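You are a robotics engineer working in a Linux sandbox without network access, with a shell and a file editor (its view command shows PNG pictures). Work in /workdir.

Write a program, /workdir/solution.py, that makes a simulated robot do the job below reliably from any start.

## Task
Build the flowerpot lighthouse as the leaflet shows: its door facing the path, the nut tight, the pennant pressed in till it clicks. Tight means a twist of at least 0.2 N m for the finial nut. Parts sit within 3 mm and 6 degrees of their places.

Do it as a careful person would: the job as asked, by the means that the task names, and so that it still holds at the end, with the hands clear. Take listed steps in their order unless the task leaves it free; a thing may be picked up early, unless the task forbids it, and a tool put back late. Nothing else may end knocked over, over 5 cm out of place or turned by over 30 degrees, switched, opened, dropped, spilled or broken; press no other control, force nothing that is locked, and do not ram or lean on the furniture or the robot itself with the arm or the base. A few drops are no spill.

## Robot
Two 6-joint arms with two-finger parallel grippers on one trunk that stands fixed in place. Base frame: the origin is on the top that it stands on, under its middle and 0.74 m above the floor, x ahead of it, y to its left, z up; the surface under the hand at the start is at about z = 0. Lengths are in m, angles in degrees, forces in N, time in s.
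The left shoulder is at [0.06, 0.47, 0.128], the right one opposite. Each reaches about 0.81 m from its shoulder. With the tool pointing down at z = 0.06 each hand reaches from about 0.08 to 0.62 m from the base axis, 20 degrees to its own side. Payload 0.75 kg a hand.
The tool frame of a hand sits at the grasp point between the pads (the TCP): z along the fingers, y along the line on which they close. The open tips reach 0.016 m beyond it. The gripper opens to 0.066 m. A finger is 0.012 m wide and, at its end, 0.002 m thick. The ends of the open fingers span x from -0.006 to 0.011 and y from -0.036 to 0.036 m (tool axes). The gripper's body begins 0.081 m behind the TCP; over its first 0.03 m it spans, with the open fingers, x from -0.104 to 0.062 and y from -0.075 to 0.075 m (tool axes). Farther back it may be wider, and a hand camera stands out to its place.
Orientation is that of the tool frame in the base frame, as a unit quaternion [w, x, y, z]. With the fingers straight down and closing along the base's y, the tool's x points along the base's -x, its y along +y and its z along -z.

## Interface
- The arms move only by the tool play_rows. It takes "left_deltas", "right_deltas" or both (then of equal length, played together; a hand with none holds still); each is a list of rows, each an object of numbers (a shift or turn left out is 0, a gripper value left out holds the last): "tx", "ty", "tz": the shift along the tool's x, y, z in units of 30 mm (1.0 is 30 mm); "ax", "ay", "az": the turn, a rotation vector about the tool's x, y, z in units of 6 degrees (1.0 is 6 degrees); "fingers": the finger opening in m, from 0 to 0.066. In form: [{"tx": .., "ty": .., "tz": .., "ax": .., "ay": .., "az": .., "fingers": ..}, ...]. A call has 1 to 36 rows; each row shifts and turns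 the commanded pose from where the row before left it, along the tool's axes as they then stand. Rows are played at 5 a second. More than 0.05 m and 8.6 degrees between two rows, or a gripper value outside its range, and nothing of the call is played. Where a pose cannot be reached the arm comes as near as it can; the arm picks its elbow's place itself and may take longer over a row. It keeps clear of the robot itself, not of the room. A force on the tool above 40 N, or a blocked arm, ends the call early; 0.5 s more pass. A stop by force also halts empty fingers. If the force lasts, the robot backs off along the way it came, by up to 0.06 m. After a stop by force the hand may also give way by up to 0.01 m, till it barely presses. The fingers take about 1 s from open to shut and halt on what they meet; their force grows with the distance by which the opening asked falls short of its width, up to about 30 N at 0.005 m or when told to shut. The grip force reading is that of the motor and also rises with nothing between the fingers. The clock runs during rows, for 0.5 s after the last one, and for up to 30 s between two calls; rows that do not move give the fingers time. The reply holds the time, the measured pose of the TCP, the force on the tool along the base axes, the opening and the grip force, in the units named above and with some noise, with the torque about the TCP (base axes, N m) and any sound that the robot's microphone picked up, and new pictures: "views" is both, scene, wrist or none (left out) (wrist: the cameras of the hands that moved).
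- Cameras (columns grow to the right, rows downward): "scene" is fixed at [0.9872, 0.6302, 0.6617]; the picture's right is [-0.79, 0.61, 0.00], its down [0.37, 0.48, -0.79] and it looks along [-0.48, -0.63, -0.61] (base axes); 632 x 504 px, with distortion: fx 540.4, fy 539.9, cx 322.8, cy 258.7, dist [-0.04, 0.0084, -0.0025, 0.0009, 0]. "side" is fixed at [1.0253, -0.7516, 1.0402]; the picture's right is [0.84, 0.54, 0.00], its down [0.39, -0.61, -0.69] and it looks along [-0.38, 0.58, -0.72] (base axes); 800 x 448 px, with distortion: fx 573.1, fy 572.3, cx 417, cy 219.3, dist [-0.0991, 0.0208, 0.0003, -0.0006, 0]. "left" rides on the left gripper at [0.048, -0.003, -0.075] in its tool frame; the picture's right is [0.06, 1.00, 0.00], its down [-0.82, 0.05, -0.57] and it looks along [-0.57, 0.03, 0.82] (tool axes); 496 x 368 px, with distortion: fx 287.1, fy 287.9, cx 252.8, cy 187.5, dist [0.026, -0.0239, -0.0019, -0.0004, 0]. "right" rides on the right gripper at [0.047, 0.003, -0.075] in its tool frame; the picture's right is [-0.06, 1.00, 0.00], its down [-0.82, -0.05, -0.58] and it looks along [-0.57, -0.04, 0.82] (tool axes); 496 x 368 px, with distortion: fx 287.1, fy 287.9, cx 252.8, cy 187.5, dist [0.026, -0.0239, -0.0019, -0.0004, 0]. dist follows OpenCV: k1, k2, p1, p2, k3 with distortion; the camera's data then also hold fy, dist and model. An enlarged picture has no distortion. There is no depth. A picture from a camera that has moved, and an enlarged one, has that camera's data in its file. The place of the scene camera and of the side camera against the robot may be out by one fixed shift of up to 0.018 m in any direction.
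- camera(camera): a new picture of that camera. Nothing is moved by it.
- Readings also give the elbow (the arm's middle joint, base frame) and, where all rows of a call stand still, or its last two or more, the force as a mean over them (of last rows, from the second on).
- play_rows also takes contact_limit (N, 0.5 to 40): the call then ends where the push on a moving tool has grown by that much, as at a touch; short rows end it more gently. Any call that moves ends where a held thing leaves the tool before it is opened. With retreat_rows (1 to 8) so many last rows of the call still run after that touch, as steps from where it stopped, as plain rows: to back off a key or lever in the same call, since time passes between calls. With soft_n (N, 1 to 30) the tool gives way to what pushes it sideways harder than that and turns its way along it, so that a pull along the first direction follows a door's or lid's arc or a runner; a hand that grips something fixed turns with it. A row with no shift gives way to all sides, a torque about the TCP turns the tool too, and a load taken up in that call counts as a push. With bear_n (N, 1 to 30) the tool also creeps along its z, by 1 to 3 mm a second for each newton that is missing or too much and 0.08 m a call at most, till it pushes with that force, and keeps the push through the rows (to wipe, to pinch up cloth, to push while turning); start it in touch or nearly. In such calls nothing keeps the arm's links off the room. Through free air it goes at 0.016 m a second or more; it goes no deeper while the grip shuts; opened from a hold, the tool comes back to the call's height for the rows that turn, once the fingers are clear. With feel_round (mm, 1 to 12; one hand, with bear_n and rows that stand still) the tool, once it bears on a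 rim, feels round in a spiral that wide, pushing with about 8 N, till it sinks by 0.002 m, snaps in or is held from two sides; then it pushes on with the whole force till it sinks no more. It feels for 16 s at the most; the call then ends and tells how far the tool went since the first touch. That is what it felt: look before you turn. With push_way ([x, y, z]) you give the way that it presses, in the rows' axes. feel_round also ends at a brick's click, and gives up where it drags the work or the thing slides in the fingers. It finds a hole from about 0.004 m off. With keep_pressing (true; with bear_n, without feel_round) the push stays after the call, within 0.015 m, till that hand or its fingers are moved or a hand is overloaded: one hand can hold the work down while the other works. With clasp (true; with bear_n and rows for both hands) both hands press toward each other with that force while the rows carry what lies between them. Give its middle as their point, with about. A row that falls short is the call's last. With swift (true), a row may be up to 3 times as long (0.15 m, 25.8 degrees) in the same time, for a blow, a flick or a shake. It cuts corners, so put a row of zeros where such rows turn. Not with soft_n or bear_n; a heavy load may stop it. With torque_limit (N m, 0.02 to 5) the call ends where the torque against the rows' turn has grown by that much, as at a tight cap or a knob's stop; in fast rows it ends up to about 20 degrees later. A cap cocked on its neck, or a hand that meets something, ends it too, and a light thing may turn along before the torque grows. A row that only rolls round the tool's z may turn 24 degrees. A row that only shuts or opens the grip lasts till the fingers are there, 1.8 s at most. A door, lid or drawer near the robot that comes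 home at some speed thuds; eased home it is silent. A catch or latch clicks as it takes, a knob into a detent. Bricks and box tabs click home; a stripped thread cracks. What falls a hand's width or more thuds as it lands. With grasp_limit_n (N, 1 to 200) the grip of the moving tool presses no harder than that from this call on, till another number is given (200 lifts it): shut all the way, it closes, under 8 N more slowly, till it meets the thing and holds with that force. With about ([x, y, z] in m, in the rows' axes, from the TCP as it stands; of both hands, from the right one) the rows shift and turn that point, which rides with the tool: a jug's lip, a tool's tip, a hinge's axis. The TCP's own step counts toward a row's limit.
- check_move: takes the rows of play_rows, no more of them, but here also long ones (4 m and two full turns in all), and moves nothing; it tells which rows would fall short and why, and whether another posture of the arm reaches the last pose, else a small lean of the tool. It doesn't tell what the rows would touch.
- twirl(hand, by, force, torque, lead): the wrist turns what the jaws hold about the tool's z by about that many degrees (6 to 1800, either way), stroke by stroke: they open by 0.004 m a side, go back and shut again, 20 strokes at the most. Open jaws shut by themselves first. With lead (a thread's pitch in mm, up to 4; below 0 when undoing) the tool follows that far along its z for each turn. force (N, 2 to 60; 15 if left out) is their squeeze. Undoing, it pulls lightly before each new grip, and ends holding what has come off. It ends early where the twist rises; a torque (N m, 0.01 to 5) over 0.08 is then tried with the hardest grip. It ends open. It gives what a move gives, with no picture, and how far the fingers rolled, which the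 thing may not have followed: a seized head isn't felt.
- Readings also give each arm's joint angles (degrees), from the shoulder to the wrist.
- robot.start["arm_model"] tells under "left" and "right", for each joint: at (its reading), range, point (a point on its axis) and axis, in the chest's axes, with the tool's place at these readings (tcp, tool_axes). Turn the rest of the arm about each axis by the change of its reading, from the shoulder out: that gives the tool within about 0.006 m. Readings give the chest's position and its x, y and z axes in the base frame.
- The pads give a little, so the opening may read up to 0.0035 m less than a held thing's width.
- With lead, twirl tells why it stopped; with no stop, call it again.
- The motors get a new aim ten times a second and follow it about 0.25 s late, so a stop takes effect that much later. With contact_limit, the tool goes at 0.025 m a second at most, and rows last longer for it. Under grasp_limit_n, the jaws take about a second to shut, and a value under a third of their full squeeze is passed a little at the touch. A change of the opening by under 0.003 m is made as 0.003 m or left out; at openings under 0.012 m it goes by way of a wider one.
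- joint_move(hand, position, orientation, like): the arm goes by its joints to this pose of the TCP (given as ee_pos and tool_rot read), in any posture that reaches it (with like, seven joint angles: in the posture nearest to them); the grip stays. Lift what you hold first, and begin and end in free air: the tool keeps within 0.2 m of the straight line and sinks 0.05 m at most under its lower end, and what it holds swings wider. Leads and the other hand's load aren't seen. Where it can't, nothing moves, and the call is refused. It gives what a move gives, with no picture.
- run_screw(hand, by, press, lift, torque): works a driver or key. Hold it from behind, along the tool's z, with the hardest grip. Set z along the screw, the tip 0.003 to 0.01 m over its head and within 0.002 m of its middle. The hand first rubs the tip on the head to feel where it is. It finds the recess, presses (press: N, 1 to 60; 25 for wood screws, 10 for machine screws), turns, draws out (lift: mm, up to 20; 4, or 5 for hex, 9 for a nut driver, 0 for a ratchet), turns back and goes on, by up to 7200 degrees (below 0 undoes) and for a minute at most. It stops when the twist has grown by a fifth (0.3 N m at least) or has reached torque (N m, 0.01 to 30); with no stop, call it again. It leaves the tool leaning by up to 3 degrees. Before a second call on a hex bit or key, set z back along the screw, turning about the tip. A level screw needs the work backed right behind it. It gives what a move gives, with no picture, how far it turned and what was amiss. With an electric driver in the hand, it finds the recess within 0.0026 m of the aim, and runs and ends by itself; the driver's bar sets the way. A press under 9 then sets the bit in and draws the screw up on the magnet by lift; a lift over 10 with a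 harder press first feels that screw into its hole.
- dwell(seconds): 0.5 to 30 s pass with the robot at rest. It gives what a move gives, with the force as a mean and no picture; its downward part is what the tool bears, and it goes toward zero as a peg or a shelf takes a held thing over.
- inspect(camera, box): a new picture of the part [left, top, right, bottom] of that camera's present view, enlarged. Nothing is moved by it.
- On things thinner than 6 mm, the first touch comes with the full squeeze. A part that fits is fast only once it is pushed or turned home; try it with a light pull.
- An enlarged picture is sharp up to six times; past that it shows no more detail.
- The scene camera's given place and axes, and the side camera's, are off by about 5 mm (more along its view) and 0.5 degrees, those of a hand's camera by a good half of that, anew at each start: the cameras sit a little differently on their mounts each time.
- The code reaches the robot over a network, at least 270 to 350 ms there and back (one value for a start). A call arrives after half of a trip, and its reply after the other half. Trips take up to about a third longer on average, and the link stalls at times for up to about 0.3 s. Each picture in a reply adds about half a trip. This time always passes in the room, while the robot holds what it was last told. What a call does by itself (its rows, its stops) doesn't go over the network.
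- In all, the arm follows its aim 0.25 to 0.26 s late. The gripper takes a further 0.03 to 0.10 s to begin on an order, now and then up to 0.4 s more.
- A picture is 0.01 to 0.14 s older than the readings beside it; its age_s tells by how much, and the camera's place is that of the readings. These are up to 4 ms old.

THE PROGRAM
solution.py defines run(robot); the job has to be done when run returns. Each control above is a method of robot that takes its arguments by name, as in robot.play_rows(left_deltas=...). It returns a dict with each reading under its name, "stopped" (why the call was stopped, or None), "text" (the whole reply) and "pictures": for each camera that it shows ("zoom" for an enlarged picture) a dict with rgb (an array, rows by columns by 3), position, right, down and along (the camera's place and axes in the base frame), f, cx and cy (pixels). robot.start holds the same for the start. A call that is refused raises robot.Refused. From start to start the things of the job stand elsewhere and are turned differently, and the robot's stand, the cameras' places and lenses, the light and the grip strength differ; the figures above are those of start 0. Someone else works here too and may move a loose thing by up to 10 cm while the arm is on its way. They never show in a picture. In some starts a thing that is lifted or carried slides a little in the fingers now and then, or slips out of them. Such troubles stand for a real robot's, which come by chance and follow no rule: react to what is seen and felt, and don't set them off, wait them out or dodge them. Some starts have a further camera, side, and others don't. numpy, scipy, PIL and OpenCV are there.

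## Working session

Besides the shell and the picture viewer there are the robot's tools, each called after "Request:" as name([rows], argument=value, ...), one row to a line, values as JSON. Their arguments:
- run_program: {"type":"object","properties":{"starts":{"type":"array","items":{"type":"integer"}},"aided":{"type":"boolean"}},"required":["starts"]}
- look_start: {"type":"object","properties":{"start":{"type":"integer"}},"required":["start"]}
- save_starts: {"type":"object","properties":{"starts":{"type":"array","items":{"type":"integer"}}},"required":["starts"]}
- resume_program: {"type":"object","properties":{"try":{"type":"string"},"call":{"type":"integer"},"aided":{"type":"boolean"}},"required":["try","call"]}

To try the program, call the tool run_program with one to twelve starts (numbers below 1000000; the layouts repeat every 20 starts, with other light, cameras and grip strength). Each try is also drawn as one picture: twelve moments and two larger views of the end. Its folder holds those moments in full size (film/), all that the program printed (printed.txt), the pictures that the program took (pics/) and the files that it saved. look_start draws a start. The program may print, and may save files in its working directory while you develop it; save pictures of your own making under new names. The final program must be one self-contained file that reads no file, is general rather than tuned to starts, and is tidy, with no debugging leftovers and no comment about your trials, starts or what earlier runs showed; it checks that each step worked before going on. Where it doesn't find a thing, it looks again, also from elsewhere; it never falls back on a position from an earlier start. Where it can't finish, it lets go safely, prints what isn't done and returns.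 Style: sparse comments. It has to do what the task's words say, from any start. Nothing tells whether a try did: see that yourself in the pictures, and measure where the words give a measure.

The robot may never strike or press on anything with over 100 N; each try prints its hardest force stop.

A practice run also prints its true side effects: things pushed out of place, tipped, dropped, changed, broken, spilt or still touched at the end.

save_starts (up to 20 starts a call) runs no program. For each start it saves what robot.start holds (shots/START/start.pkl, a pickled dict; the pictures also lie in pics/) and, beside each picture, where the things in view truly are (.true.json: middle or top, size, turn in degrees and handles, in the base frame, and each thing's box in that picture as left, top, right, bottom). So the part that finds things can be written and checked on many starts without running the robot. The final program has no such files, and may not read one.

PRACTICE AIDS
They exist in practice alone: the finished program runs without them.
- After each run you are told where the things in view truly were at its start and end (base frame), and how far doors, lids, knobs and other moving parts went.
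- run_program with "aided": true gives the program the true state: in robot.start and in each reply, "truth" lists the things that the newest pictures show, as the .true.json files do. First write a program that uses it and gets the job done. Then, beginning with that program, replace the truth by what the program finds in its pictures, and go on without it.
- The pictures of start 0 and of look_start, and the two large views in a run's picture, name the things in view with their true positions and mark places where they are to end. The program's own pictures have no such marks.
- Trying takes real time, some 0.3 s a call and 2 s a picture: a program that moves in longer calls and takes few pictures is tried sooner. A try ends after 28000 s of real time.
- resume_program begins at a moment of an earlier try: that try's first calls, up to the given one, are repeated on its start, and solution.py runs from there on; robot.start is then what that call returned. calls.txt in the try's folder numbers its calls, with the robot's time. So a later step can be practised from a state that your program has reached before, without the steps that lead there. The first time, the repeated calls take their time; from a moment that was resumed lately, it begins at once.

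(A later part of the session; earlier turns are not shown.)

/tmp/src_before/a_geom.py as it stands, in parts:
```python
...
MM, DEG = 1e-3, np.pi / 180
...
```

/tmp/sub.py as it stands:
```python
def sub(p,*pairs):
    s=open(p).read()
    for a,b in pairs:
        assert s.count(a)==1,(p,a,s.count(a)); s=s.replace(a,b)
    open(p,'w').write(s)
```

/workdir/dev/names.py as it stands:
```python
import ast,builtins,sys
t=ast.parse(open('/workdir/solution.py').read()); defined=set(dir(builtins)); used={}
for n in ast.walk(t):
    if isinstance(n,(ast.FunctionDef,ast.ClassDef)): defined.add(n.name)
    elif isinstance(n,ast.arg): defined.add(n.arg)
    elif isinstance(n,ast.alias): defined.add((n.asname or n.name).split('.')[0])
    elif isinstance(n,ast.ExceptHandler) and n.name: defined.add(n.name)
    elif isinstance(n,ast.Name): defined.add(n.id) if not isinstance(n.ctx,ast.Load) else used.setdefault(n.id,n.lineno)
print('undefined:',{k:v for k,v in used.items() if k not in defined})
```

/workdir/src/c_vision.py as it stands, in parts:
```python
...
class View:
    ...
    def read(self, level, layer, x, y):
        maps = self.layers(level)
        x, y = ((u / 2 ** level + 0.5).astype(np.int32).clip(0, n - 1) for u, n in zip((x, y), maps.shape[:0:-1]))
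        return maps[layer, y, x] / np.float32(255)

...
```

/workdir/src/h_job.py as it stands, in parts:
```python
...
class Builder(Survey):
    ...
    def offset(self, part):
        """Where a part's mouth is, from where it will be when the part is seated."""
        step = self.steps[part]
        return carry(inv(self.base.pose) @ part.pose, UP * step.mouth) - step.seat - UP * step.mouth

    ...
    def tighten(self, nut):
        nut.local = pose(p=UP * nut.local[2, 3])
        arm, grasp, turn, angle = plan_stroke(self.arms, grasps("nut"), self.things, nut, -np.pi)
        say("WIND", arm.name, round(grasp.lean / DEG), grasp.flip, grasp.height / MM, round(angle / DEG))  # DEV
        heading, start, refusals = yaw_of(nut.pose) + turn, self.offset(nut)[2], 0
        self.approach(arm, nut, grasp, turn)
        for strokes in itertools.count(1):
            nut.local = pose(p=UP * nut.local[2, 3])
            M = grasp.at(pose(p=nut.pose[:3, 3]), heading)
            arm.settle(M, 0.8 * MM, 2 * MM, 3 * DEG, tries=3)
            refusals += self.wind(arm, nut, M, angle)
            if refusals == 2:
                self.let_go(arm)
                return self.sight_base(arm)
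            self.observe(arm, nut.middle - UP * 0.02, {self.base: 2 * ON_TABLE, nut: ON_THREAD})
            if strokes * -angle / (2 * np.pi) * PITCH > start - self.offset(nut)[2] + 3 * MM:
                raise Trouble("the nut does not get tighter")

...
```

Request:
run_program(starts=[2020,2021,2023,2024,2025,2029,2033,2036], aided=true)

```text
start 2020: the program ran to its end; ended at 1980 s after 1022 calls; force stops 0; side effects: none; picture: runs/047_start2020/film.png
truly, at the start (base frame, m): lighthouse base middle [0.569, -0.017, 0.116], turned -70.0 degrees; large tower pot middle [0.428, -0.25, 0.04], turned 90.0 degrees; medium tower pot middle [0.531, -0.262, 0.036], turned 8.0 degrees; small tower pot middle [0.548, -0.362, 0.032], turned -71.0 degrees; wooden spacer middle [0.616, -0.378, 0.028], turned 159.0 degrees; wooden spacer middle [0.632, -0.295, 0.028], turned 141.0 degrees; gallery saucer middle [0.371, 0.213, 0.016], turned 2.0 degrees; lamp bead middle [0.32, 0.311, 0.011], turned -57.0 degrees; lantern tube middle [0.51, 0.137, 0.021], turned 67.0 degrees; lantern roof middle [0.441, 0.399, 0.015], turned 105.0 degrees; toy hut middle [0.624, 0.353, 0.029], turned 61.0 degrees; toy tree middle [0.559, 0.32, 0.04], turned 108.0 degrees; finial nut middle [0.655, 0.174, 0.017], turned -60.0 degrees; blue pennant middle [0.529, 0.393, 0.013], turned 47.0 degrees; leaflet middle [0.2, -0.083, 0.133], turned 98.0 degrees; ware board middle [0.5, 0.27, 0.012], turned 90.0 degrees
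truly, at the end (base frame, m): lighthouse base middle [0.488, -0.284, 0.123], turned -172.0 degrees; large tower pot middle [0.49, -0.287, 0.063], turned -171.0 degrees; medium tower pot middle [0.488, -0.285, 0.109], turned 67.0 degrees; small tower pot middle [0.488, -0.283, 0.156], turned 10.0 degrees; wooden spacer middle [0.488, -0.283, 0.155], turned 166.0 degrees; wooden spacer middle [0.488, -0.284, 0.112], turned 116.0 degrees; gallery saucer middle [0.487, -0.281, 0.186], turned 171.0 degrees; lamp bead middle [0.487, -0.28, 0.195], turned -40.0 degrees; lantern tube middle [0.487, -0.28, 0.2], turned 3.0 degrees; lantern roof middle [0.487, -0.279, 0.221], turned -97.0 degrees; toy hut middle [0.418, -0.285, 0.05], turned 8.0 degrees; toy tree middle [0.557, -0.26, 0.051], turned 41.0 degrees; finial nut middle [0.486, -0.279, 0.243], turned -102.0 degrees; blue pennant middle [0.529, 0.393, 0.013], turned 47.0 degrees; tea towel middle [0.317, 0.554, 0.018], its own corners [[0.324, 0.54, 0.001], [0.37, 0.646, 0.005], [0.362, 0.639, 0.014], [0.209, 0.478, 0.001]], 30% lying open; ware board middle [0.534, -0.385, 0.005], turned 112.0 degrees
cpu 332.392987297

start 2021: the program ran to its end; ended at 1895 s after 970 calls; force stops 0; side effects: none; picture: runs/047_start2021/film.png
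truly, at the start (base frame, m): lighthouse base middle [0.525, -0.007, 0.116], turned -57.0 degrees; large tower pot middle [0.435, -0.274, 0.04], turned 127.0 degrees; medium tower pot middle [0.458, -0.401, 0.036], turned -43.0 degrees; small tower pot middle [0.627, -0.3, 0.032], turned -77.0 degrees; wooden spacer middle [0.56, -0.397, 0.028], turned 104.0 degrees; wooden spacer middle [0.553, -0.243, 0.028], turned 75.0 degrees; gallery saucer middle [0.404, 0.279, 0.016], turned -108.0 degrees; lamp bead middle [0.344, 0.389, 0.011], turned 82.0 degrees; lantern tube middle [0.528, 0.194, 0.025], turned -41.0 degrees; lantern roof middle [0.485, 0.266, 0.019], turned -65.0 degrees; toy hut middle [0.614, 0.199, 0.029], turned -87.0 degrees; toy tree middle [0.543, 0.384, 0.04], turned 112.0 degrees; finial nut middle [0.463, 0.38, 0.022], turned 162.0 degrees; blue pennant middle [0.621, 0.33, 0.013], turned 160.0 degrees; leaflet middle [0.187, -0.047, 0.133], turned 94.0 degrees; ware board middle [0.5, 0.27, 0.012], turned 90.0 degrees
truly, at the end (base frame, m): lighthouse base middle [0.494, -0.268, 0.12], turned -174.0 degrees; large tower pot middle [0.496, -0.27, 0.06], turned -174.0 degrees; medium tower pot middle [0.495, -0.268, 0.107], turned 78.0 degrees; small tower pot middle [0.493, -0.266, 0.153], turned -77.0 degrees; wooden spacer middle [0.494, -0.267, 0.152], turned -151.0 degrees; wooden spacer middle [0.494, -0.268, 0.11], turned 152.0 degrees; gallery saucer middle [0.493, -0.265, 0.183], turned 55.0 degrees; lamp bead middle [0.491, -0.265, 0.192], turned -126.0 degrees; lantern tube middle [0.493, -0.264, 0.197], turned 168.0 degrees; lantern roof middle [0.492, -0.263, 0.218], turned 104.0 degrees; toy hut middle [0.424, -0.267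, 0.046], turned -173.0 degrees; toy tree middle [0.564, -0.245, 0.049], turned 33.0 degrees; finial nut middle [0.491, -0.263, 0.24], turned -153.0 degrees; blue pennant middle [0.621, 0.33, 0.013], turned 160.0 degrees; tea towel middle [0.317, 0.554, 0.018], its own corners [[0.324, 0.541, 0.001], [0.37, 0.646, 0.005], [0.361, 0.639, 0.014], [0.209, 0.478, 0.001]], 30% lying open; ware board middle [0.542, -0.441, 0.005], turned 120.0 degrees
cpu 334.593267173

start 2023: the program ran to its end; ended at 1954 s after 1027 calls; force stops 0; side effects: none; picture: runs/047_start2023/film.png
truly, at the start (base frame, m): lighthouse base middle [0.543, -0.099, 0.116], turned -62.0 degrees; large tower pot middle [0.425, -0.315, 0.04], turned 90.0 degrees; medium tower pot middle [0.538, -0.282, 0.036], turned -1.0 degrees; small tower pot middle [0.543, -0.497, 0.031], turned 104.0 degrees; wooden spacer middle [0.618, -0.513, 0.009], turned 2.0 degrees; wooden spacer middle [0.6, -0.31, 0.028], turned -152.0 degrees; gallery saucer middle [0.341, 0.191, 0.012], turned -76.0 degrees; lamp bead middle [0.401, 0.096, 0.02], turned 67.0 degrees; lantern tube middle [0.606, 0.301, 0.022], turned -2.0 degrees; lantern roof middle [0.425, 0.179, 0.019], turned -55.0 degrees; toy hut middle [0.675, 0.109, 0.016], turned -173.0 degrees; toy tree middle [0.46, 0.072, 0.04], turned 166.0 degrees; finial nut middle [0.629, 0.205, 0.022], turned -160.0 degrees; blue pennant middle [0.537, 0.307, 0.005], turned 43.0 degrees; leaflet middle [0.186, -0.093, 0.133], turned 96.0 degrees; ware board middle [0.498, 0.172, 0.012], turned 89.0 degrees
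truly, at the end (base frame, m): lighthouse base middle [0.505, -0.366, 0.125], turned 158.0 degrees; large tower pot middle [0.506, -0.366, 0.064], turned 158.0 degrees; medium tower pot middle [0.506, -0.367, 0.111], turned -23.0 degrees; small tower pot middle [0.505, -0.366, 0.158], turned 128.0 degrees; wooden spacer middle [0.505, -0.367, 0.157], turned -4.0 degrees; wooden spacer middle [0.506, -0.366, 0.114], turned 161.0 degrees; gallery saucer middle [0.506, -0.366, 0.188], turned -133.0 degrees; lamp bead middle [0.505, -0.367, 0.197], turned 95.0 degrees; lantern tube middle [0.505, -0.367, 0.202], turned -179.0 degrees; lantern roof middle [0.505, -0.366, 0.222], turned -13.0 degrees; toy hut middle [0.444, -0.328, 0.053], turned -22.0 degrees; toy tree middle [0.577, -0.376, 0.052], turned 125.0 degrees; finial nut middle [0.505, -0.366, 0.245], turned -119.0 degrees; blue pennant middle [0.537, 0.307, 0.005], turned 44.0 degrees; tea towel middle [0.317, 0.454, 0.018], its own corners [[0.324, 0.44, 0.001], [0.37, 0.546, 0.005], [0.362, 0.539, 0.014], [0.209, 0.378, 0.001]], 30% lying open; ware board middle [0.5, -0.37, 0.005], turned 90.0 degrees
the hut is not where it should be
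cpu 379.508524223

start 2024: the program ran to its end; ended at 1834 s after 984 calls; force stops 0; side effects: none; picture: runs/047_start2024/film.png
truly, at the start (base frame, m): lighthouse base middle [0.553, -0.099, 0.116], turned 168.0 degrees; large tower pot middle [0.423, -0.32, 0.04], turned 87.0 degrees; medium tower pot middle [0.533, -0.288, 0.036], turned -165.0 degrees; small tower pot middle [0.633, -0.472, 0.032], turned 118.0 degrees; wooden spacer middle [0.609, -0.322, 0.028], turned -162.0 degrees; wooden spacer middle [0.517, -0.446, 0.028], turned -162.0 degrees; gallery saucer middle [0.362, 0.178, 0.016], turned 158.0 degrees; lamp bead middle [0.345, 0.282, 0.011], turned 87.0 degrees; lantern tube middle [0.604, 0.034, 0.021], turned -116.0 degrees; lantern roof middle [0.54, 0.164, 0.019], turned -160.0 degrees; toy hut middle [0.603, 0.303, 0.025], turned -134.0 degrees; toy tree middle [0.608, 0.128, 0.04], turned -25.0 degrees; finial nut middle [0.472, 0.288, 0.022], turned -12.0 degrees; blue pennant middle [0.474, 0.203, 0.013], turned 85.0 degrees; leaflet middle [0.188, -0.051, 0.133], turned 88.0 degrees; ware board middle [0.496, 0.176, 0.012], turned 85.0 degrees
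truly, at the end (base frame, m): lighthouse base middle [0.502, -0.383, 0.125], turned 122.0 degrees; large tower pot middle [0.503, -0.384, 0.064], turned 122.0 degrees; medium tower pot middle [0.503, -0.383, 0.111], turned -106.0 degrees; small tower pot middle [0.503, -0.383, 0.158], turned 107.0 degrees; wooden spacer middle [0.503, -0.383, 0.114], turned 100.0 degrees; wooden spacer middle [0.503, -0.383, 0.157], turned 60.0 degrees; gallery saucer middle [0.503, -0.383, 0.188], turned -46.0 degrees; lamp bead middle [0.503, -0.383, 0.197], turned -56.0 degrees; lantern tube middle [0.503, -0.383, 0.202], turned 167.0 degrees; lantern roof middle [0.503, -0.383, 0.222], turned 39.0 degrees; toy hut middle [0.475, -0.316, 0.053], turned 122.0 degrees; toy tree middle [0.555, -0.433, 0.052], turned -113.0 degrees; finial nut middle [0.502, -0.383, 0.245], turned 11.0 degrees; blue pennant middle [0.477, 0.214, 0.013], turned 86.0 degrees; tea towel middle [0.317, 0.454, 0.018], its own corners [[0.324, 0.44, 0.001], [0.37, 0.546, 0.005], [0.362, 0.539, 0.014], [0.209, 0.378, 0.001]], 30% lying open; ware board middle [0.499, -0.389, 0.005], turned 92.0 degrees
cpu 300.046890777

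start 2025: the program ran to its end; ended at 1983 s after 1002 calls; force stops 0; side effects: none; picture: runs/047_start2025/film.png
truly, at the start (base frame, m): lighthouse base middle [0.51, 0.0, 0.116], turned 90.0 degrees; large tower pot middle [0.459, -0.175, 0.04], turned 113.0 degrees; medium tower pot middle [0.473, -0.376, 0.036], turned -50.0 degrees; small tower pot middle [0.644, -0.289, 0.031], turned -107.0 degrees; wooden spacer middle [0.619, -0.391, 0.028], turned 176.0 degrees; wooden spacer middle [0.558, -0.38, 0.028], turned 9.0 degrees; gallery saucer middle [0.372, 0.292, 0.016], turned -106.0 degrees; lamp bead middle [0.365, 0.379, 0.02], turned 104.0 degrees; lantern tube middle [0.541, 0.206, 0.025], turned 30.0 degrees; lantern roof middle [0.653, 0.27, 0.014], turned 55.0 degrees; toy hut middle [0.607, 0.36, 0.029], turned 37.0 degrees; toy tree middle [0.518, 0.326, 0.04], turned -48.0 degrees; finial nut middle [0.435, 0.419, 0.012], turned 173.0 degrees; blue pennant middle [0.453, 0.142, 0.01], turned 6.0 degrees; leaflet middle [0.215, -0.042, 0.133], turned 85.0 degrees; ware board middle [0.496, -0.279, 0.005], turned 85.0 degrees
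truly, at the end (base frame, m): lighthouse base middle [0.497, -0.277, 0.125], turned 148.0 degrees; large tower pot middle [0.498, -0.277, 0.064], turned 146.0 degrees; medium tower pot middle [0.497, -0.277, 0.111], turned 51.0 degrees; small tower pot middle [0.497, -0.277, 0.158], turned -132.0 degrees; wooden spacer middle [0.497, -0.277, 0.157], turned -115.0 degrees; wooden spacer middle [0.497, -0.277, 0.114], turned 127.0 degrees; gallery saucer middle [0.497, -0.277, 0.188], turned -58.0 degrees; lamp bead middle [0.498, -0.276, 0.197], turned 139.0 degrees; lantern tube middle [0.498, -0.278, 0.202], turned 33.0 degrees; lantern roof middle [0.498, -0.277, 0.222], turned -50.0 degrees; toy hut middle [0.444, -0.229, 0.052], turned -33.0 degrees; toy tree middle [0.566, -0.299, 0.052], turned -43.0 degrees; finial nut middle [0.497, -0.277, 0.245], turned -71.0 degrees; blue pennant middle [0.452, 0.14, 0.01], turned 7.0 degrees; tea towel middle [0.317, 0.554, 0.018], its own corners [[0.324, 0.54, 0.001], [0.37, 0.646, 0.005], [0.362, 0.639, 0.014], [0.209, 0.478, 0.001]], 30% lying open; ware board middle [0.513, -0.314, 0.005], turned 95.0 degrees
the base is not where it should be
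the left arm stopped: stopped in row 8 (left hand): the held thing left the tool; the commanded pose is now the measured one
cpu 303.86917888199997

start 2029: the program ran to its end; ended at 1914 s after 986 calls; force stops 0; side effects: none; picture: runs/047_start2029/film.png
truly, at the start (base frame, m): lighthouse base middle [0.528, -0.109, 0.116], turned 96.0 degrees; large tower pot middle [0.437, -0.315, 0.04], turned 86.0 degrees; medium tower pot middle [0.475, -0.474, 0.036], turned -49.0 degrees; small tower pot middle [0.621, -0.441, 0.032], turned -137.0 degrees; wooden spacer middle [0.477, -0.39, 0.028], turned -28.0 degrees; wooden spacer middle [0.647, -0.279, 0.028], turned 91.0 degrees; gallery saucer middle [0.385, 0.103, 0.016], turned 88.0 degrees; lamp bead middle [0.379, 0.269, 0.02], turned -156.0 degrees; lantern tube middle [0.657, 0.069, 0.021], turned -132.0 degrees; lantern roof middle [0.559, 0.105, 0.019], turned -4.0 degrees; toy hut middle [0.599, 0.228, 0.029], turned -86.0 degrees; toy tree middle [0.514, 0.296, 0.031], turned 159.0 degrees; finial nut middle [0.444, 0.287, 0.022], turned -60.0 degrees; blue pennant middle [0.483, 0.065, 0.013], turned 104.0 degrees; leaflet middle [0.181, -0.089, 0.133], turned 88.0 degrees; ware board middle [0.5, 0.17, 0.012], turned 90.0 degrees
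truly, at the end (base frame, m): lighthouse base middle [0.517, -0.365, 0.125], turned 131.0 degrees; large tower pot middle [0.518, -0.366, 0.064], turned 132.0 degrees; medium tower pot middle [0.517, -0.365, 0.111], turned -55.0 degrees; small tower pot middle [0.517, -0.365, 0.158], turned -152.0 degrees; wooden spacer middle [0.517, -0.365, 0.157], turned 77.0 degrees; wooden spacer middle [0.516, -0.365, 0.114], turned 63.0 degrees; gallery saucer middle [0.517, -0.366, 0.188], turned 120.0 degrees; lamp bead middle [0.517, -0.365, 0.197], turned 13.0 degrees; lantern tube middle [0.518, -0.366, 0.202], turned 82.0 degrees; lantern roof middle [0.517, -0.366, 0.222], turned -92.0 degrees; toy hut middle [0.48, -0.304, 0.053], turned 131.0 degrees; toy tree middle [0.576, -0.407, 0.052], turned 59.0 degrees; finial nut middle [0.517, -0.365, 0.245], turned 14.0 degrees; blue pennant middle [0.483, 0.065, 0.013], turned 104.0 degrees; tea towel middle [0.317, 0.454, 0.018], its own corners [[0.324, 0.44, 0.001], [0.37, 0.546, 0.005], [0.362, 0.539, 0.014], [0.209, 0.378, 0.001]], 30% lying open; ware board middle [0.508, -0.375, 0.005], turned 86.0 degrees
the hut is not where it should be
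cpu 326.466779497

start 2033: the program ran to its end; ended at 1954 s after 981 calls; force stops 0; side effects: none; picture: runs/047_start2033/film.png
truly, at the start (base frame, m): lighthouse base middle [0.476, -0.087, 0.116], turned 163.0 degrees; large tower pot middle [0.656, -0.422, 0.038], turned 15.0 degrees; medium tower pot middle [0.463, -0.438, 0.036], turned 175.0 degrees; small tower pot middle [0.624, -0.315, 0.032], turned 32.0 degrees; wooden spacer middle [0.548, -0.276, 0.028], turned -89.0 degrees; wooden spacer middle [0.542, -0.464, 0.028], turned -64.0 degrees; gallery saucer middle [0.39, 0.171, 0.016], turned -132.0 degrees; lamp bead middle [0.263, 0.131, 0.011], turned -110.0 degrees; lantern tube middle [0.651, 0.123, 0.022], turned -92.0 degrees; lantern roof middle [0.469, 0.08, 0.019], turned 167.0 degrees; toy hut middle [0.566, 0.301, 0.026], turned 151.0 degrees; toy tree middle [0.456, 0.282, 0.04], turned 70.0 degrees; finial nut middle [0.563, 0.217, 0.022], turned -94.0 degrees; blue pennant middle [0.621, 0.278, 0.013], turned -108.0 degrees; leaflet middle [0.121, 0.83, 0.133], turned 90.0 degrees; tea towel middle [0.317, 0.454, 0.018], its own corners [[0.324, 0.44, 0.001], [0.37, 0.546, 0.005], [0.362, 0.539, 0.014], [0.209, 0.378, 0.001]], 30% lying open
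truly, at the end (base frame, m): lighthouse base middle [0.508, -0.393, 0.125], turned 108.0 degrees; large tower pot middle [0.509, -0.392, 0.064], turned 107.0 degrees; medium tower pot middle [0.508, -0.393, 0.111], turned 27.0 degrees; small tower pot middle [0.509, -0.394, 0.158], turned -18.0 degrees; wooden spacer middle [0.508, -0.393, 0.114], turned -140.0 degrees; wooden spacer middle [0.509, -0.393, 0.157], turned -101.0 degrees; gallery saucer middle [0.509, -0.393, 0.188], turned -132.0 degrees; lamp bead middle [0.509, -0.393, 0.197], turned 145.0 degrees; lantern tube middle [0.509, -0.393, 0.202], turned 152.0 degrees; lantern roof middle [0.509, -0.393, 0.222], turned 139.0 degrees; toy hut middle [0.498, -0.322, 0.053], turned -72.0 degrees; toy tree middle [0.547, -0.454, 0.052], turned -174.0 degrees; finial nut middle [0.508, -0.393, 0.245], turned -71.0 degrees; blue pennant middle [0.622, 0.277, 0.013], turned -106.0 degrees; tea towel middle [0.317, 0.454, 0.018], its own corners [[0.324, 0.44, 0.001], [0.37, 0.546, 0.005], [0.362, 0.539, 0.014], [0.209, 0.378, 0.001]], 30% lying open; ware board middle [0.499, -0.392, 0.005], turned 92.0 degrees
the medium is not where it should be
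cpu 326.761483529

start 2036: the program ran to its end; ended at 2017 s after 1057 calls; force stops 0; side effects: none; picture: runs/047_start2036/film.png
truly, at the start (base frame, m): lighthouse base middle [0.537, -0.012, 0.116], turned 161.0 degrees; large tower pot middle [0.52, -0.281, 0.04], turned -12.0 degrees; medium tower pot middle [0.425, -0.33, 0.036], turned 90.0 degrees; small tower pot middle [0.619, -0.353, 0.032], turned 17.0 degrees; wooden spacer middle [0.594, -0.189, 0.028], turned -84.0 degrees; wooden spacer middle [0.457, -0.401, 0.019], turned 100.0 degrees; gallery saucer middle [0.368, 0.361, 0.016], turned 6.0 degrees; lamp bead middle [0.415, 0.289, 0.02], turned -107.0 degrees; lantern tube middle [0.49, 0.178, 0.025], turned 88.0 degrees; lantern roof middle [0.496, 0.268, 0.019], turned 5.0 degrees; toy hut middle [0.613, 0.333, 0.029], turned -171.0 degrees; toy tree middle [0.536, 0.344, 0.04], turned -24.0 degrees; finial nut middle [0.547, 0.207, 0.022], turned -156.0 degrees; blue pennant middle [0.591, 0.2, 0.013], turned 126.0 degrees; leaflet middle [0.189, -0.011, 0.133], turned 83.0 degrees; leaflet middle [0.121, 0.93, 0.133], turned 90.0 degrees
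truly, at the end (base frame, m): lighthouse base middle [0.508, -0.265, 0.125], turned 119.0 degrees; large tower pot middle [0.509, -0.264, 0.064], turned 120.0 degrees; medium tower pot middle [0.509, -0.265, 0.111], turned 157.0 degrees; small tower pot middle [0.509, -0.264, 0.158], turned -17.0 degrees; wooden spacer middle [0.509, -0.264, 0.157], turned -150.0 degrees; wooden spacer middle [0.509, -0.264, 0.114], turned -67.0 degrees; gallery saucer middle [0.509, -0.265, 0.188], turned 173.0 degrees; lamp bead middle [0.509, -0.265, 0.197], turned 20.0 degrees; lantern tube middle [0.509, -0.265, 0.202], turned -99.0 degrees; lantern roof middle [0.508, -0.265, 0.222], turned 129.0 degrees; toy hut middle [0.484, -0.197, 0.053], turned 119.0 degrees; toy tree middle [0.559, -0.317, 0.052], turned -161.0 degrees; finial nut middle [0.508, -0.265, 0.245], turned 54.0 degrees; blue pennant middle [0.591, 0.2, 0.013], turned 126.0 degrees; tea towel middle [0.317, 0.554, 0.018], its own corners [[0.324, 0.54, 0.001], [0.37, 0.646, 0.005], [0.362, 0.639, 0.014], [0.209, 0.478, 0.001]], 30% lying open; ware board middle [0.5, -0.271, 0.005], turned 90.0 degrees
cpu 325.993481082
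```

```bash
cd /workdir; for d in runs/047_*; do echo "== $d grip $(grep -h 'shut' $d/log.txt | awk '{print $NF}' | sort -n | tail -1)"; grep -h "MEASURE" $d/log.txt | sed 's/the twist at the wrist rose to the torque asked for/TQ/; s/MEASURE//' | cut -c1-190; done
```

```text
== runs/047_start2020 grip 32.9
[934 1778s]  before carry (73, -140.0, 0)
[959 1834s]  after carry (74, -165.0, 2)
[973 1872s]  twirl 0.2 ['fingers rolled: 5.0', 'strokes: 2', 'stopped: TQ'] (74, -165.0, 2) -> (73, -165.0, 2)
[988 1906s]  twirl 0.25 ['fingers rolled: 5.0', 'strokes: 2', 'stopped: TQ'] (73, -165.0, 2) -> (73, -166.0, 2)
[1003 1941s]  twirl 0.3 ['fingers rolled: 45.0', 'strokes: 2', 'stopped: TQ'] (73, -166.0, 2) -> (71, -169.0, 2)
[1019 1972s]  twirl 0.4 ['fingers rolled: 60.0', 'strokes: 1'] (71, -169.0, 2) -> (70, -172.0, 3)
== runs/047_start2021 grip 32.9
[866 1674s]  before carry (28, -145.0, 0)
[895 1737s]  after carry (32, -163.0, 3)
[910 1778s]  twirl 0.2 ['fingers rolled: 0.0', 'strokes: 2', 'stopped: TQ'] (32, -163.0, 3) -> (28, -164.0, 3)
[931 1818s]  twirl 0.25 ['fingers rolled: 24.0', 'strokes: 2', 'stopped: TQ'] (28, -164.0, 3) -> (21, -164.0, 3)
[945 1848s]  twirl 0.3 ['fingers rolled: 60.0', 'strokes: 2'] (21, -164.0, 3) -> (21, -171.0, 3)
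[967 1888s]  twirl 0.4 ['fingers rolled: 60.0', 'strokes: 1'] (21, -171.0, 3) -> (21, -174.0, 3)
== runs/047_start2023 grip 32.6
[936 1770s]  before carry (86, -163.0, 0)
[963 1827s]  after carry (86, 160.0, 0)
[977 1861s]  twirl 0.2 ['fingers rolled: 13.0', 'strokes: 2', 'stopped: TQ'] (86, 160.0, 0) -> (85, 160.0, 0)
[991 1889s]  twirl 0.25 ['fingers rolled: 22.0', 'strokes: 2', 'stopped: TQ'] (85, 160.0, 0) -> (85, 160.0, 0)
[1009 1920s]  twirl 0.3 ['fingers rolled: 60.0', 'strokes: 1'] (85, 160.0, 0) -> (84, 159.0, 0)
[1024 1946s]  twirl 0.4 ['fingers rolled: 60.0', 'strokes: 1'] (84, 159.0, 0) -> (83, 158.0, 0)
== runs/047_start2024 grip 30.7
[880 1623s]  before carry (-109, 165.0, 0)
[912 1692s]  after carry (-109, 128.0, 0)
[933 1738s]  twirl 0.2 ['fingers rolled: 13.0', 'strokes: 2', 'stopped: TQ'] (-109, 128.0, 0) -> (-110, 128.0, 0)
[949 1770s]  twirl 0.25 ['fingers rolled: 22.0', 'strokes: 2', 'stopped: TQ'] (-110, 128.0, 0) -> (-110, 128.0, 0)
[965 1797s]  twirl 0.3 ['fingers rolled: 60.0', 'strokes: 1'] (-110, 128.0, 0) -> (-111, 124.0, 0)
[981 1827s]  twirl 0.4 ['fingers rolled: 60.0', 'strokes: 1'] (-111, 124.0, 0) -> (-111, 122.0, 0)
== runs/047_start2025 grip 33.1
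[905 1750s]  before carry (150, -172.0, 0)
[932 1810s]  after carry (152, 161.0, 0)
[954 1859s]  twirl 0.2 ['fingers rolled: 0.0', 'strokes: 2', 'stopped: TQ'] (152, 161.0, 0) -> (152, 161.0, 0)
[969 1890s]  twirl 0.25 ['fingers rolled: 5.0', 'strokes: 2', 'stopped: TQ'] (152, 161.0, 0) -> (151, 160.0, 0)
[984 1949s]  twirl 0.3 ['fingers rolled: 60.0', 'strokes: 3'] (151, 160.0, 0) -> (142, 150.0, 0)
[999 1975s]  twirl 0.4 ['fingers rolled: 60.0', 'strokes: 1'] (142, 150.0, 0) -> (141, 148.0, 0)
== runs/047_start2029 grip 27.8
[893 1715s]  before carry (-114, 173.0, 0)
[921 1776s]  after carry (-114, 137.0, 0)
[938 1816s]  twirl 0.2 ['fingers rolled: 13.0', 'strokes: 2', 'stopped: TQ'] (-114, 137.0, 0) -> (-115, 137.0, 0)
[954 1852s]  twirl 0.25 ['fingers rolled: 60.0', 'strokes: 2'] (-115, 137.0, 0) -> (-116, 134.0, 0)
[969 1882s]  twirl 0.3 ['fingers rolled: 60.0', 'strokes: 1'] (-116, 134.0, 0) -> (-116, 131.0, 0)
[983 1907s]  twirl 0.4 ['fingers rolled: 60.0', 'strokes: 1'] (-116, 131.0, 0) -> (-117, 131.0, 0)
== runs/047_start2033 grip 33.1
[885 1726s]  before carry (-174, 173.0, 0)
[916 1795s]  after carry (-173, 117.0, 0)
[929 1830s]  twirl 0.2 ['fingers rolled: 5.0', 'strokes: 2', 'stopped: TQ'] (-173, 117.0, 0) -> (-174, 117.0, 0)
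[945 1882s]  twirl 0.25 ['fingers rolled: 60.0', 'strokes: 4'] (-174, 117.0, 0) -> (-178, 116.0, 0)
[961 1917s]  twirl 0.3 ['fingers rolled: 12.0', 'strokes: 2', 'stopped: TQ'] (-178, 116.0, 0) -> (-179, 116.0, 0)
[978 1947s]  twirl 0.4 ['fingers rolled: 60.0', 'strokes: 1'] (-179, 116.0, 0) -> (-179, 108.0, 0)
== runs/047_start2036 grip 33.4
[951 1759s]  before carry (-50, 164.0, 0)
[978 1816s]  after carry (-50, 140.0, 0)
[991 1849s]  twirl 0.2 ['fingers rolled: 5.0', 'strokes: 2', 'stopped: TQ'] (-50, 140.0, 0) -> (-50, 140.0, 0)
[1007 1904s]  twirl 0.25 ['fingers rolled: 48.0', 'strokes: 3', 'stopped: TQ'] (-50, 140.0, 0) -> (-51, 134.0, 0)
[1026 1961s]  twirl 0.3 ['fingers rolled: 58.0', 'strokes: 3', 'stopped: TQ'] (-51, 134.0, 0) -> (-55, 121.0, 0)
[1054 2011s]  twirl 0.4 ['fingers rolled: 60.0', 'strokes: 1'] (-55, 121.0, 0) -> (-65, 119.0, 0)
```

```bash
cd /workdir && for s in 2021 2033 2020 2029; do echo "== $s $(grep -h WIND runs/047_start$s/log.txt | cut -c1-60)"; grep -h " wind" runs/047_start$s/log.txt | tail -6 | python3 -c "
import sys,re
for l in sys.stdin:
    m=re.findall(r'\), (-?[\d.]+), \d+\)',l); a=l.split('[(array')[0]; a=re.sub(' +',' ',a)
    print(a[:150], (round((float(m[0])-float(m[1])+180)%360-180) if len(m)==2 else m))"; done
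```

```text
== 2021 [613 1033s] WIND right 56 0 10.0 -110
[742 1431s] wind [0. 0. 2.2] [23.2 23.2] [0. 0. 0. 0. 0. 0.] False [-1.3 -4.6 -0.7] [ 10. -13. -2.]  17
[749 1454s] wind [0. 0. 1.9] [25.1 24.9] [0. 0. 0. 0. 0. 0.] False [-0.5 0.4 0.5] [-7. 13. -3.]  -93
[778 1508s] wind [-0. 0. -0.2] [23.2 23.2 23.2 23.2 23.2 23.2] [-0.1 0.5 0.1 0.2 0.1 0.8] False [-0.9 -4. 0.5] [5. 5. 4.]  152
[806 1556s] wind [0. 0. 0.7] [25.1 25.1 25.1 24.9 23.4 23.2] [ 0.3 -0.8 -0.2 0.1 0.1 -0.6] False [-0.4 -2.4 -0.4] [1. 7. 5.]  64
[827 1598s] wind [ 0. 0. -0.7] [25.1 23.2 23.4 24.1] [ 0. -3. 0.2 0.2 0.1 -2.1] True [ 0.3 -0.2 -0.6] [ 2. -10. 11.]  37
[856 1647s] wind [ 0. 0. -0.2] [23.9 24.5 24.5 23.9 23.4 21.3] [ 0.6 -8. 0.2 0.1 -0. -5.1] True [ 1.4 -3.7 -0.1] [-4. -7. 10.]  28
== 2033 [602 1087s] WIND right 47 0 10.0 -110
[769 1508s] wind [-0. 0. 0.5] [25.1 24.8 24.8 24.8 24.8 24.8] [-0. 0.3 -0.1 0.1 0. 0.3] False [-1.6 -4.3 -2.3] [14. 0. 3.]  -176
[795 1556s] wind [-0. 0. 0.1] [23.4 23.4 23.4 23.4 23.4 23.4] [ 0.3 0.6 0.4 -0.2 0.1 0.3] False [-2. -4.1 -2. ] [2. 3. 2.]  67
[822 1604s] wind [ 0. -0. -0.2] [25.1 24.8 24.8 24.8 24.8 24.8] [0.2 0.6 0. 0.1 0. 0.3] False [-1.2 -3. -0.7] [2. 9. 6.]  -43
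[848 1651s] wind [ 0. 0. -0.7] [23.4 23.1 23.1 23.1 23.1 23.4] [ 1. -2.5 0.2 -0.1 0.1 -1.6] False [-1.9 -4. -2.5] [-3. -4. 14.]  -156
[864 1683s] wind [-0. -0. -0.7] [24.8 23.4 24.1] [0.1 0.4 0.2 0.1 0. 0.3] True [0.8 0.7 3. ] [-11. 5. 12.]  -173
[875 1702s] wind [-0. -0. -0.6] [24.1 24.8] [0. 0.2 0.2 0. 0. 0.3] True [1.5 2.5 0.7] [-3. 10. 6.]  -174
== 2020 [573 1030s] WIND left 56 0 10.0 -100
[810 1557s] wind [0. 0. 0.1] [24.3 23.2 23.2 23.2 23.2 23.2] [ 0.4 -0.3 -0. 0. -0. -0.1] False [-1.3 2. -1.1] [-6. 9. 0.]  9
[836 1600s] wind [ 0. -0. -0.2] [24.3 24.3 23.2 23.2 23.2 23.2] [ 0.2 0.1 0.2 0. -0.1 -0. ] False [-0.9 -1. -2. ] [-19. -4. 1.]  -82
[862 1644s] wind [ 0. -0. -0.5] [24.3 23.2 23.2 23.2 23.2 23.2] [ 1.5 -0.1 0.1 0.1 -0. -0.8] False [-0.4 -1.1 -1. ] [ 0. -11. 10.]  -170
[889 1689s] wind [ 0. 0. -0.8] [24.3 23.2 23.2 23.2 23.2 23.2] [-1. 0.2 -0. -0.1 -0.1 -1. ] False [-0.6 -0.3 -0.7] [ 6. 23. 8.]  103
[904 1717s] wind [ 0. 0. -0.9] [24.3 23.2 23.8] [ 2.3 0.2 0.1 0.1 -0.2 -1.5] True [ 0.6 -1.1 1.3] [12. 9. 16.]  77
[924 1751s] wind [-0. 0. -0.8] [24.3 24.8 23.2 24.6] [-3.1 3. 0.2 0.1 -0.2 -4.5] True [-1.2 0.6 -0.6] [-9. -5. 13.]  73
== 2029 [601 1075s] WIND right 40 0 10.0 -110
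[763 1481s] wind [0. 0. 0.5] [25. 25. 25. 25. 25. 25.] [-0.1 0.2 -0.1 0.1 0. -0. ] False [-0.3 0.7 -0.2] [6. 3. 4.]  -84
[792 1532s] wind [0. 0. 0.2] [23.4 23.2 23.2 23.2 23.2 23.2] [ 1.5 -3.4 -0.1 0.1 0. -2.2] False [ 0.8 -1.7 -0.6] [22. -6. 4.]  162
[819 1579s] wind [ 0. -0. -0.2] [25. 25. 25. 25. 25. 24.9] [-0.3 0.2 -0. 0.1 0. 0. ] False [ 0. -1.9 0.6] [20. -7. 3.]  54
[847 1628s] wind [ 0. -0. -0.6] [24.1 23.8 23.4 23.4 23.4 23.4] [-0.5 0.2 -0.2 0.2 0. -0. ] False [ 0.5 -0.7 -0.1] [ 11. -15. 13.]  -61
[869 1666s] wind [-0. -0. -0.8] [25. 23.4 23.4 23.6 25. ] [ 0.1 -0.4 -0. 0.1 -0.1 -0.7] True [-0.3 -1.3 0.1] [11. -1. 20.]  -112
[883 1691s] wind [ 0. 0. -0.8] [25. 23.6 24.9] [ 0.1 0.1 0.1 0.1 -0.1 0. ] True [0.3 1.5 0.5] [-1. 9. 14.]  -114
```

```bash
cd /workdir && cat > /tmp/e.py <<'E'
exec(open('dev/sub.py').read())
sub('src/h_job.py',('if refusals == 2:','if refusals == 4:'),('start - self.offset(nut)[2] + 3 * MM','start - self.offset(nut)[2] + 4 * MM'))
E
python3 /tmp/e.py
ls dev; cat dev/mc2.py | cut -c1-240; ls dev/tplan*.py 2>/dev/null && cat dev/tplan*.py | cut -c1-240
```

```text
colours.py
data.py
dims.json
dims0.py
dry.py
e1.py
e10.py
e11.py
e12.py
e13.py
e14.py
e15.py
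e2.py
e3.py
e4.py
e5.py
e6.py
e7.py
e8.py
e9.py
errfit.py
fitdims.py
full.py
gather.py
grip.py
grip2.py
harness.py
kin0.py
load.py
mc.py
mc2.py
mkref.py
mock.py
names.py
noside.py
rec.py
replay.py
rnd.py
steps.py
sub.py
tools.py
top.py
tsurvey.py
txt.py
why.py
why2.py
wrist.pkl
wristcal.py
exec(open('/workdir/dev/load.py').read())
np.set_printoptions(precision=3)
rng=np.random.default_rng(int(sys.argv[1])); T0=time.time(); only=sys.argv[3:]
cks=[f for f in glob.glob('/workdir/runs/03[67]_*/ck_*')+glob.glob('/workdir/runs/042_*/ck_*') if not f.endswith(('flag.pkl','pennant.pkl','surveyed.pkl'))]
def say(*a): pass
REST={'saucer':[UP,-UP],'roof':[UP,(0.29,0,-0.96)],'spacer':[UP,(1,0,0)],'bead':[UP,(1,0,0)],'tube':[UP,(1,0,0)],'nut':[UP,-UP,(1,0,-.3)],'pennant':[(-0.2,1,0)],
 'tree':[(1,0,-.3),(1,0,.35)],'hut':[UP,(1,0,0),(0,1,0)]}|dict.fromkeys(('large','medium','small'),[UP,-UP,(1,0,-.22)])
res=collections.defaultdict(list)
while time.time()-T0<float(sys.argv[2]):
    f=cks[rng.integers(len(cks))]; B=offline(f)
    if not B.todo: continue
    st,p=B.todo[0]; others=[t for t in B.things if t is not p]
    if p not in B.things or only and p.name not in only: continue
    was=p.middle; k=rng.integers(len(REST[p.name])); up=unit(np.array(REST[p.name][k],float))
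    for _ in range(200):
        R=rz(rng.uniform(0,7))@swing(up,UP); spot=(was+(B.base.middle-was)*rng.uniform(0,1)+rng.normal(size=3)*.04)*[1,1,0]; p.pose=pose(R,spot+lowest(p.shape,R))
        sk=carry(p.pose,p.shape.skin(4*MM)[0]); fl=floor_under(sk,others)
        if np.ptp(fl)>0 or not .25<spot[0]<.68: continue
        p.pose=shifted(p.pose,UP*(fl[0]+.0003)); sk=sk+UP*(fl[0]+.0003)
        if min(t.distance(sk+UP*.002).min() for t in others if t.name!='board')>.001: break
    else: continue
    near=min((t.distance(sk).min(),t.name) for t in others if t.name not in('board','base')); t=time.time(); ok=0; at=p.middle
    for n in range(4):
        G=seat_place(B.things,p,B.base.pose,st); P=plan_part(B.arms,B.things,p,G)
        if not P: break
        if P.end is G: ok=n+1; break
        p.pose=P.end.at
        if p.name in DISCS and tilt_of(p.pose)>.5: p.pose=pose(p=np.r_[p.middle[:2],floor_under(p.middle[None],others)[0]])
    res[p.name,k].append(ok)
    if not ok: print(f.split('/')[-2],p.name,k,at,'floor',round(fl[0]/MM),'near',round(near[0]/MM),near[1],'steps',n,round(time.time()-t),flush=True)
for k in sorted(res): print(k[0],int(k[1]),collections.Counter(res[k]).most_common())
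```

```bash
cd /workdir && ls && cat build.sh && wc -l src/*.py && ls dev
```

```text
__pycache__
build.sh
dev
l.sh
mont.py
pics
ref
runs
shots
solution.py
src
start0
v.sh
#!/bin/bash
# build.sh dev/exp.py -> development build; build.sh -> final build
cd /workdir
if [ -n "$1" ]; then cat src/*.py dev/harness.py $1 > solution.py; else cat src/*.py | grep -v '# DEV$' > solution.py; fi
python3 -m py_compile solution.py && wc -l solution.py
python3 dev/names.py
   277 src/a_geom.py
    71 src/b_shapes.py
   492 src/c_vision.py
   304 src/d_arm.py
   218 src/e_room.py
   196 src/f_survey.py
   329 src/g_plan.py
   432 src/h_job.py
  2319 total
colours.py
data.py
dims.json
dims0.py
dry.py
e1.py
e10.py
e11.py
e12.py
e13.py
e14.py
e15.py
e2.py
e3.py
e4.py
e5.py
e6.py
e7.py
e8.py
e9.py
errfit.py
fitdims.py
full.py
gather.py
grip.py
grip2.py
harness.py
kin0.py
load.py
mc.py
mc2.py
mkref.py
mock.py
names.py
noside.py
rec.py
replay.py
rnd.py
steps.py
sub.py
tools.py
top.py
tsurvey.py
txt.py
why.py
why2.py
wrist.pkl
wristcal.py
```

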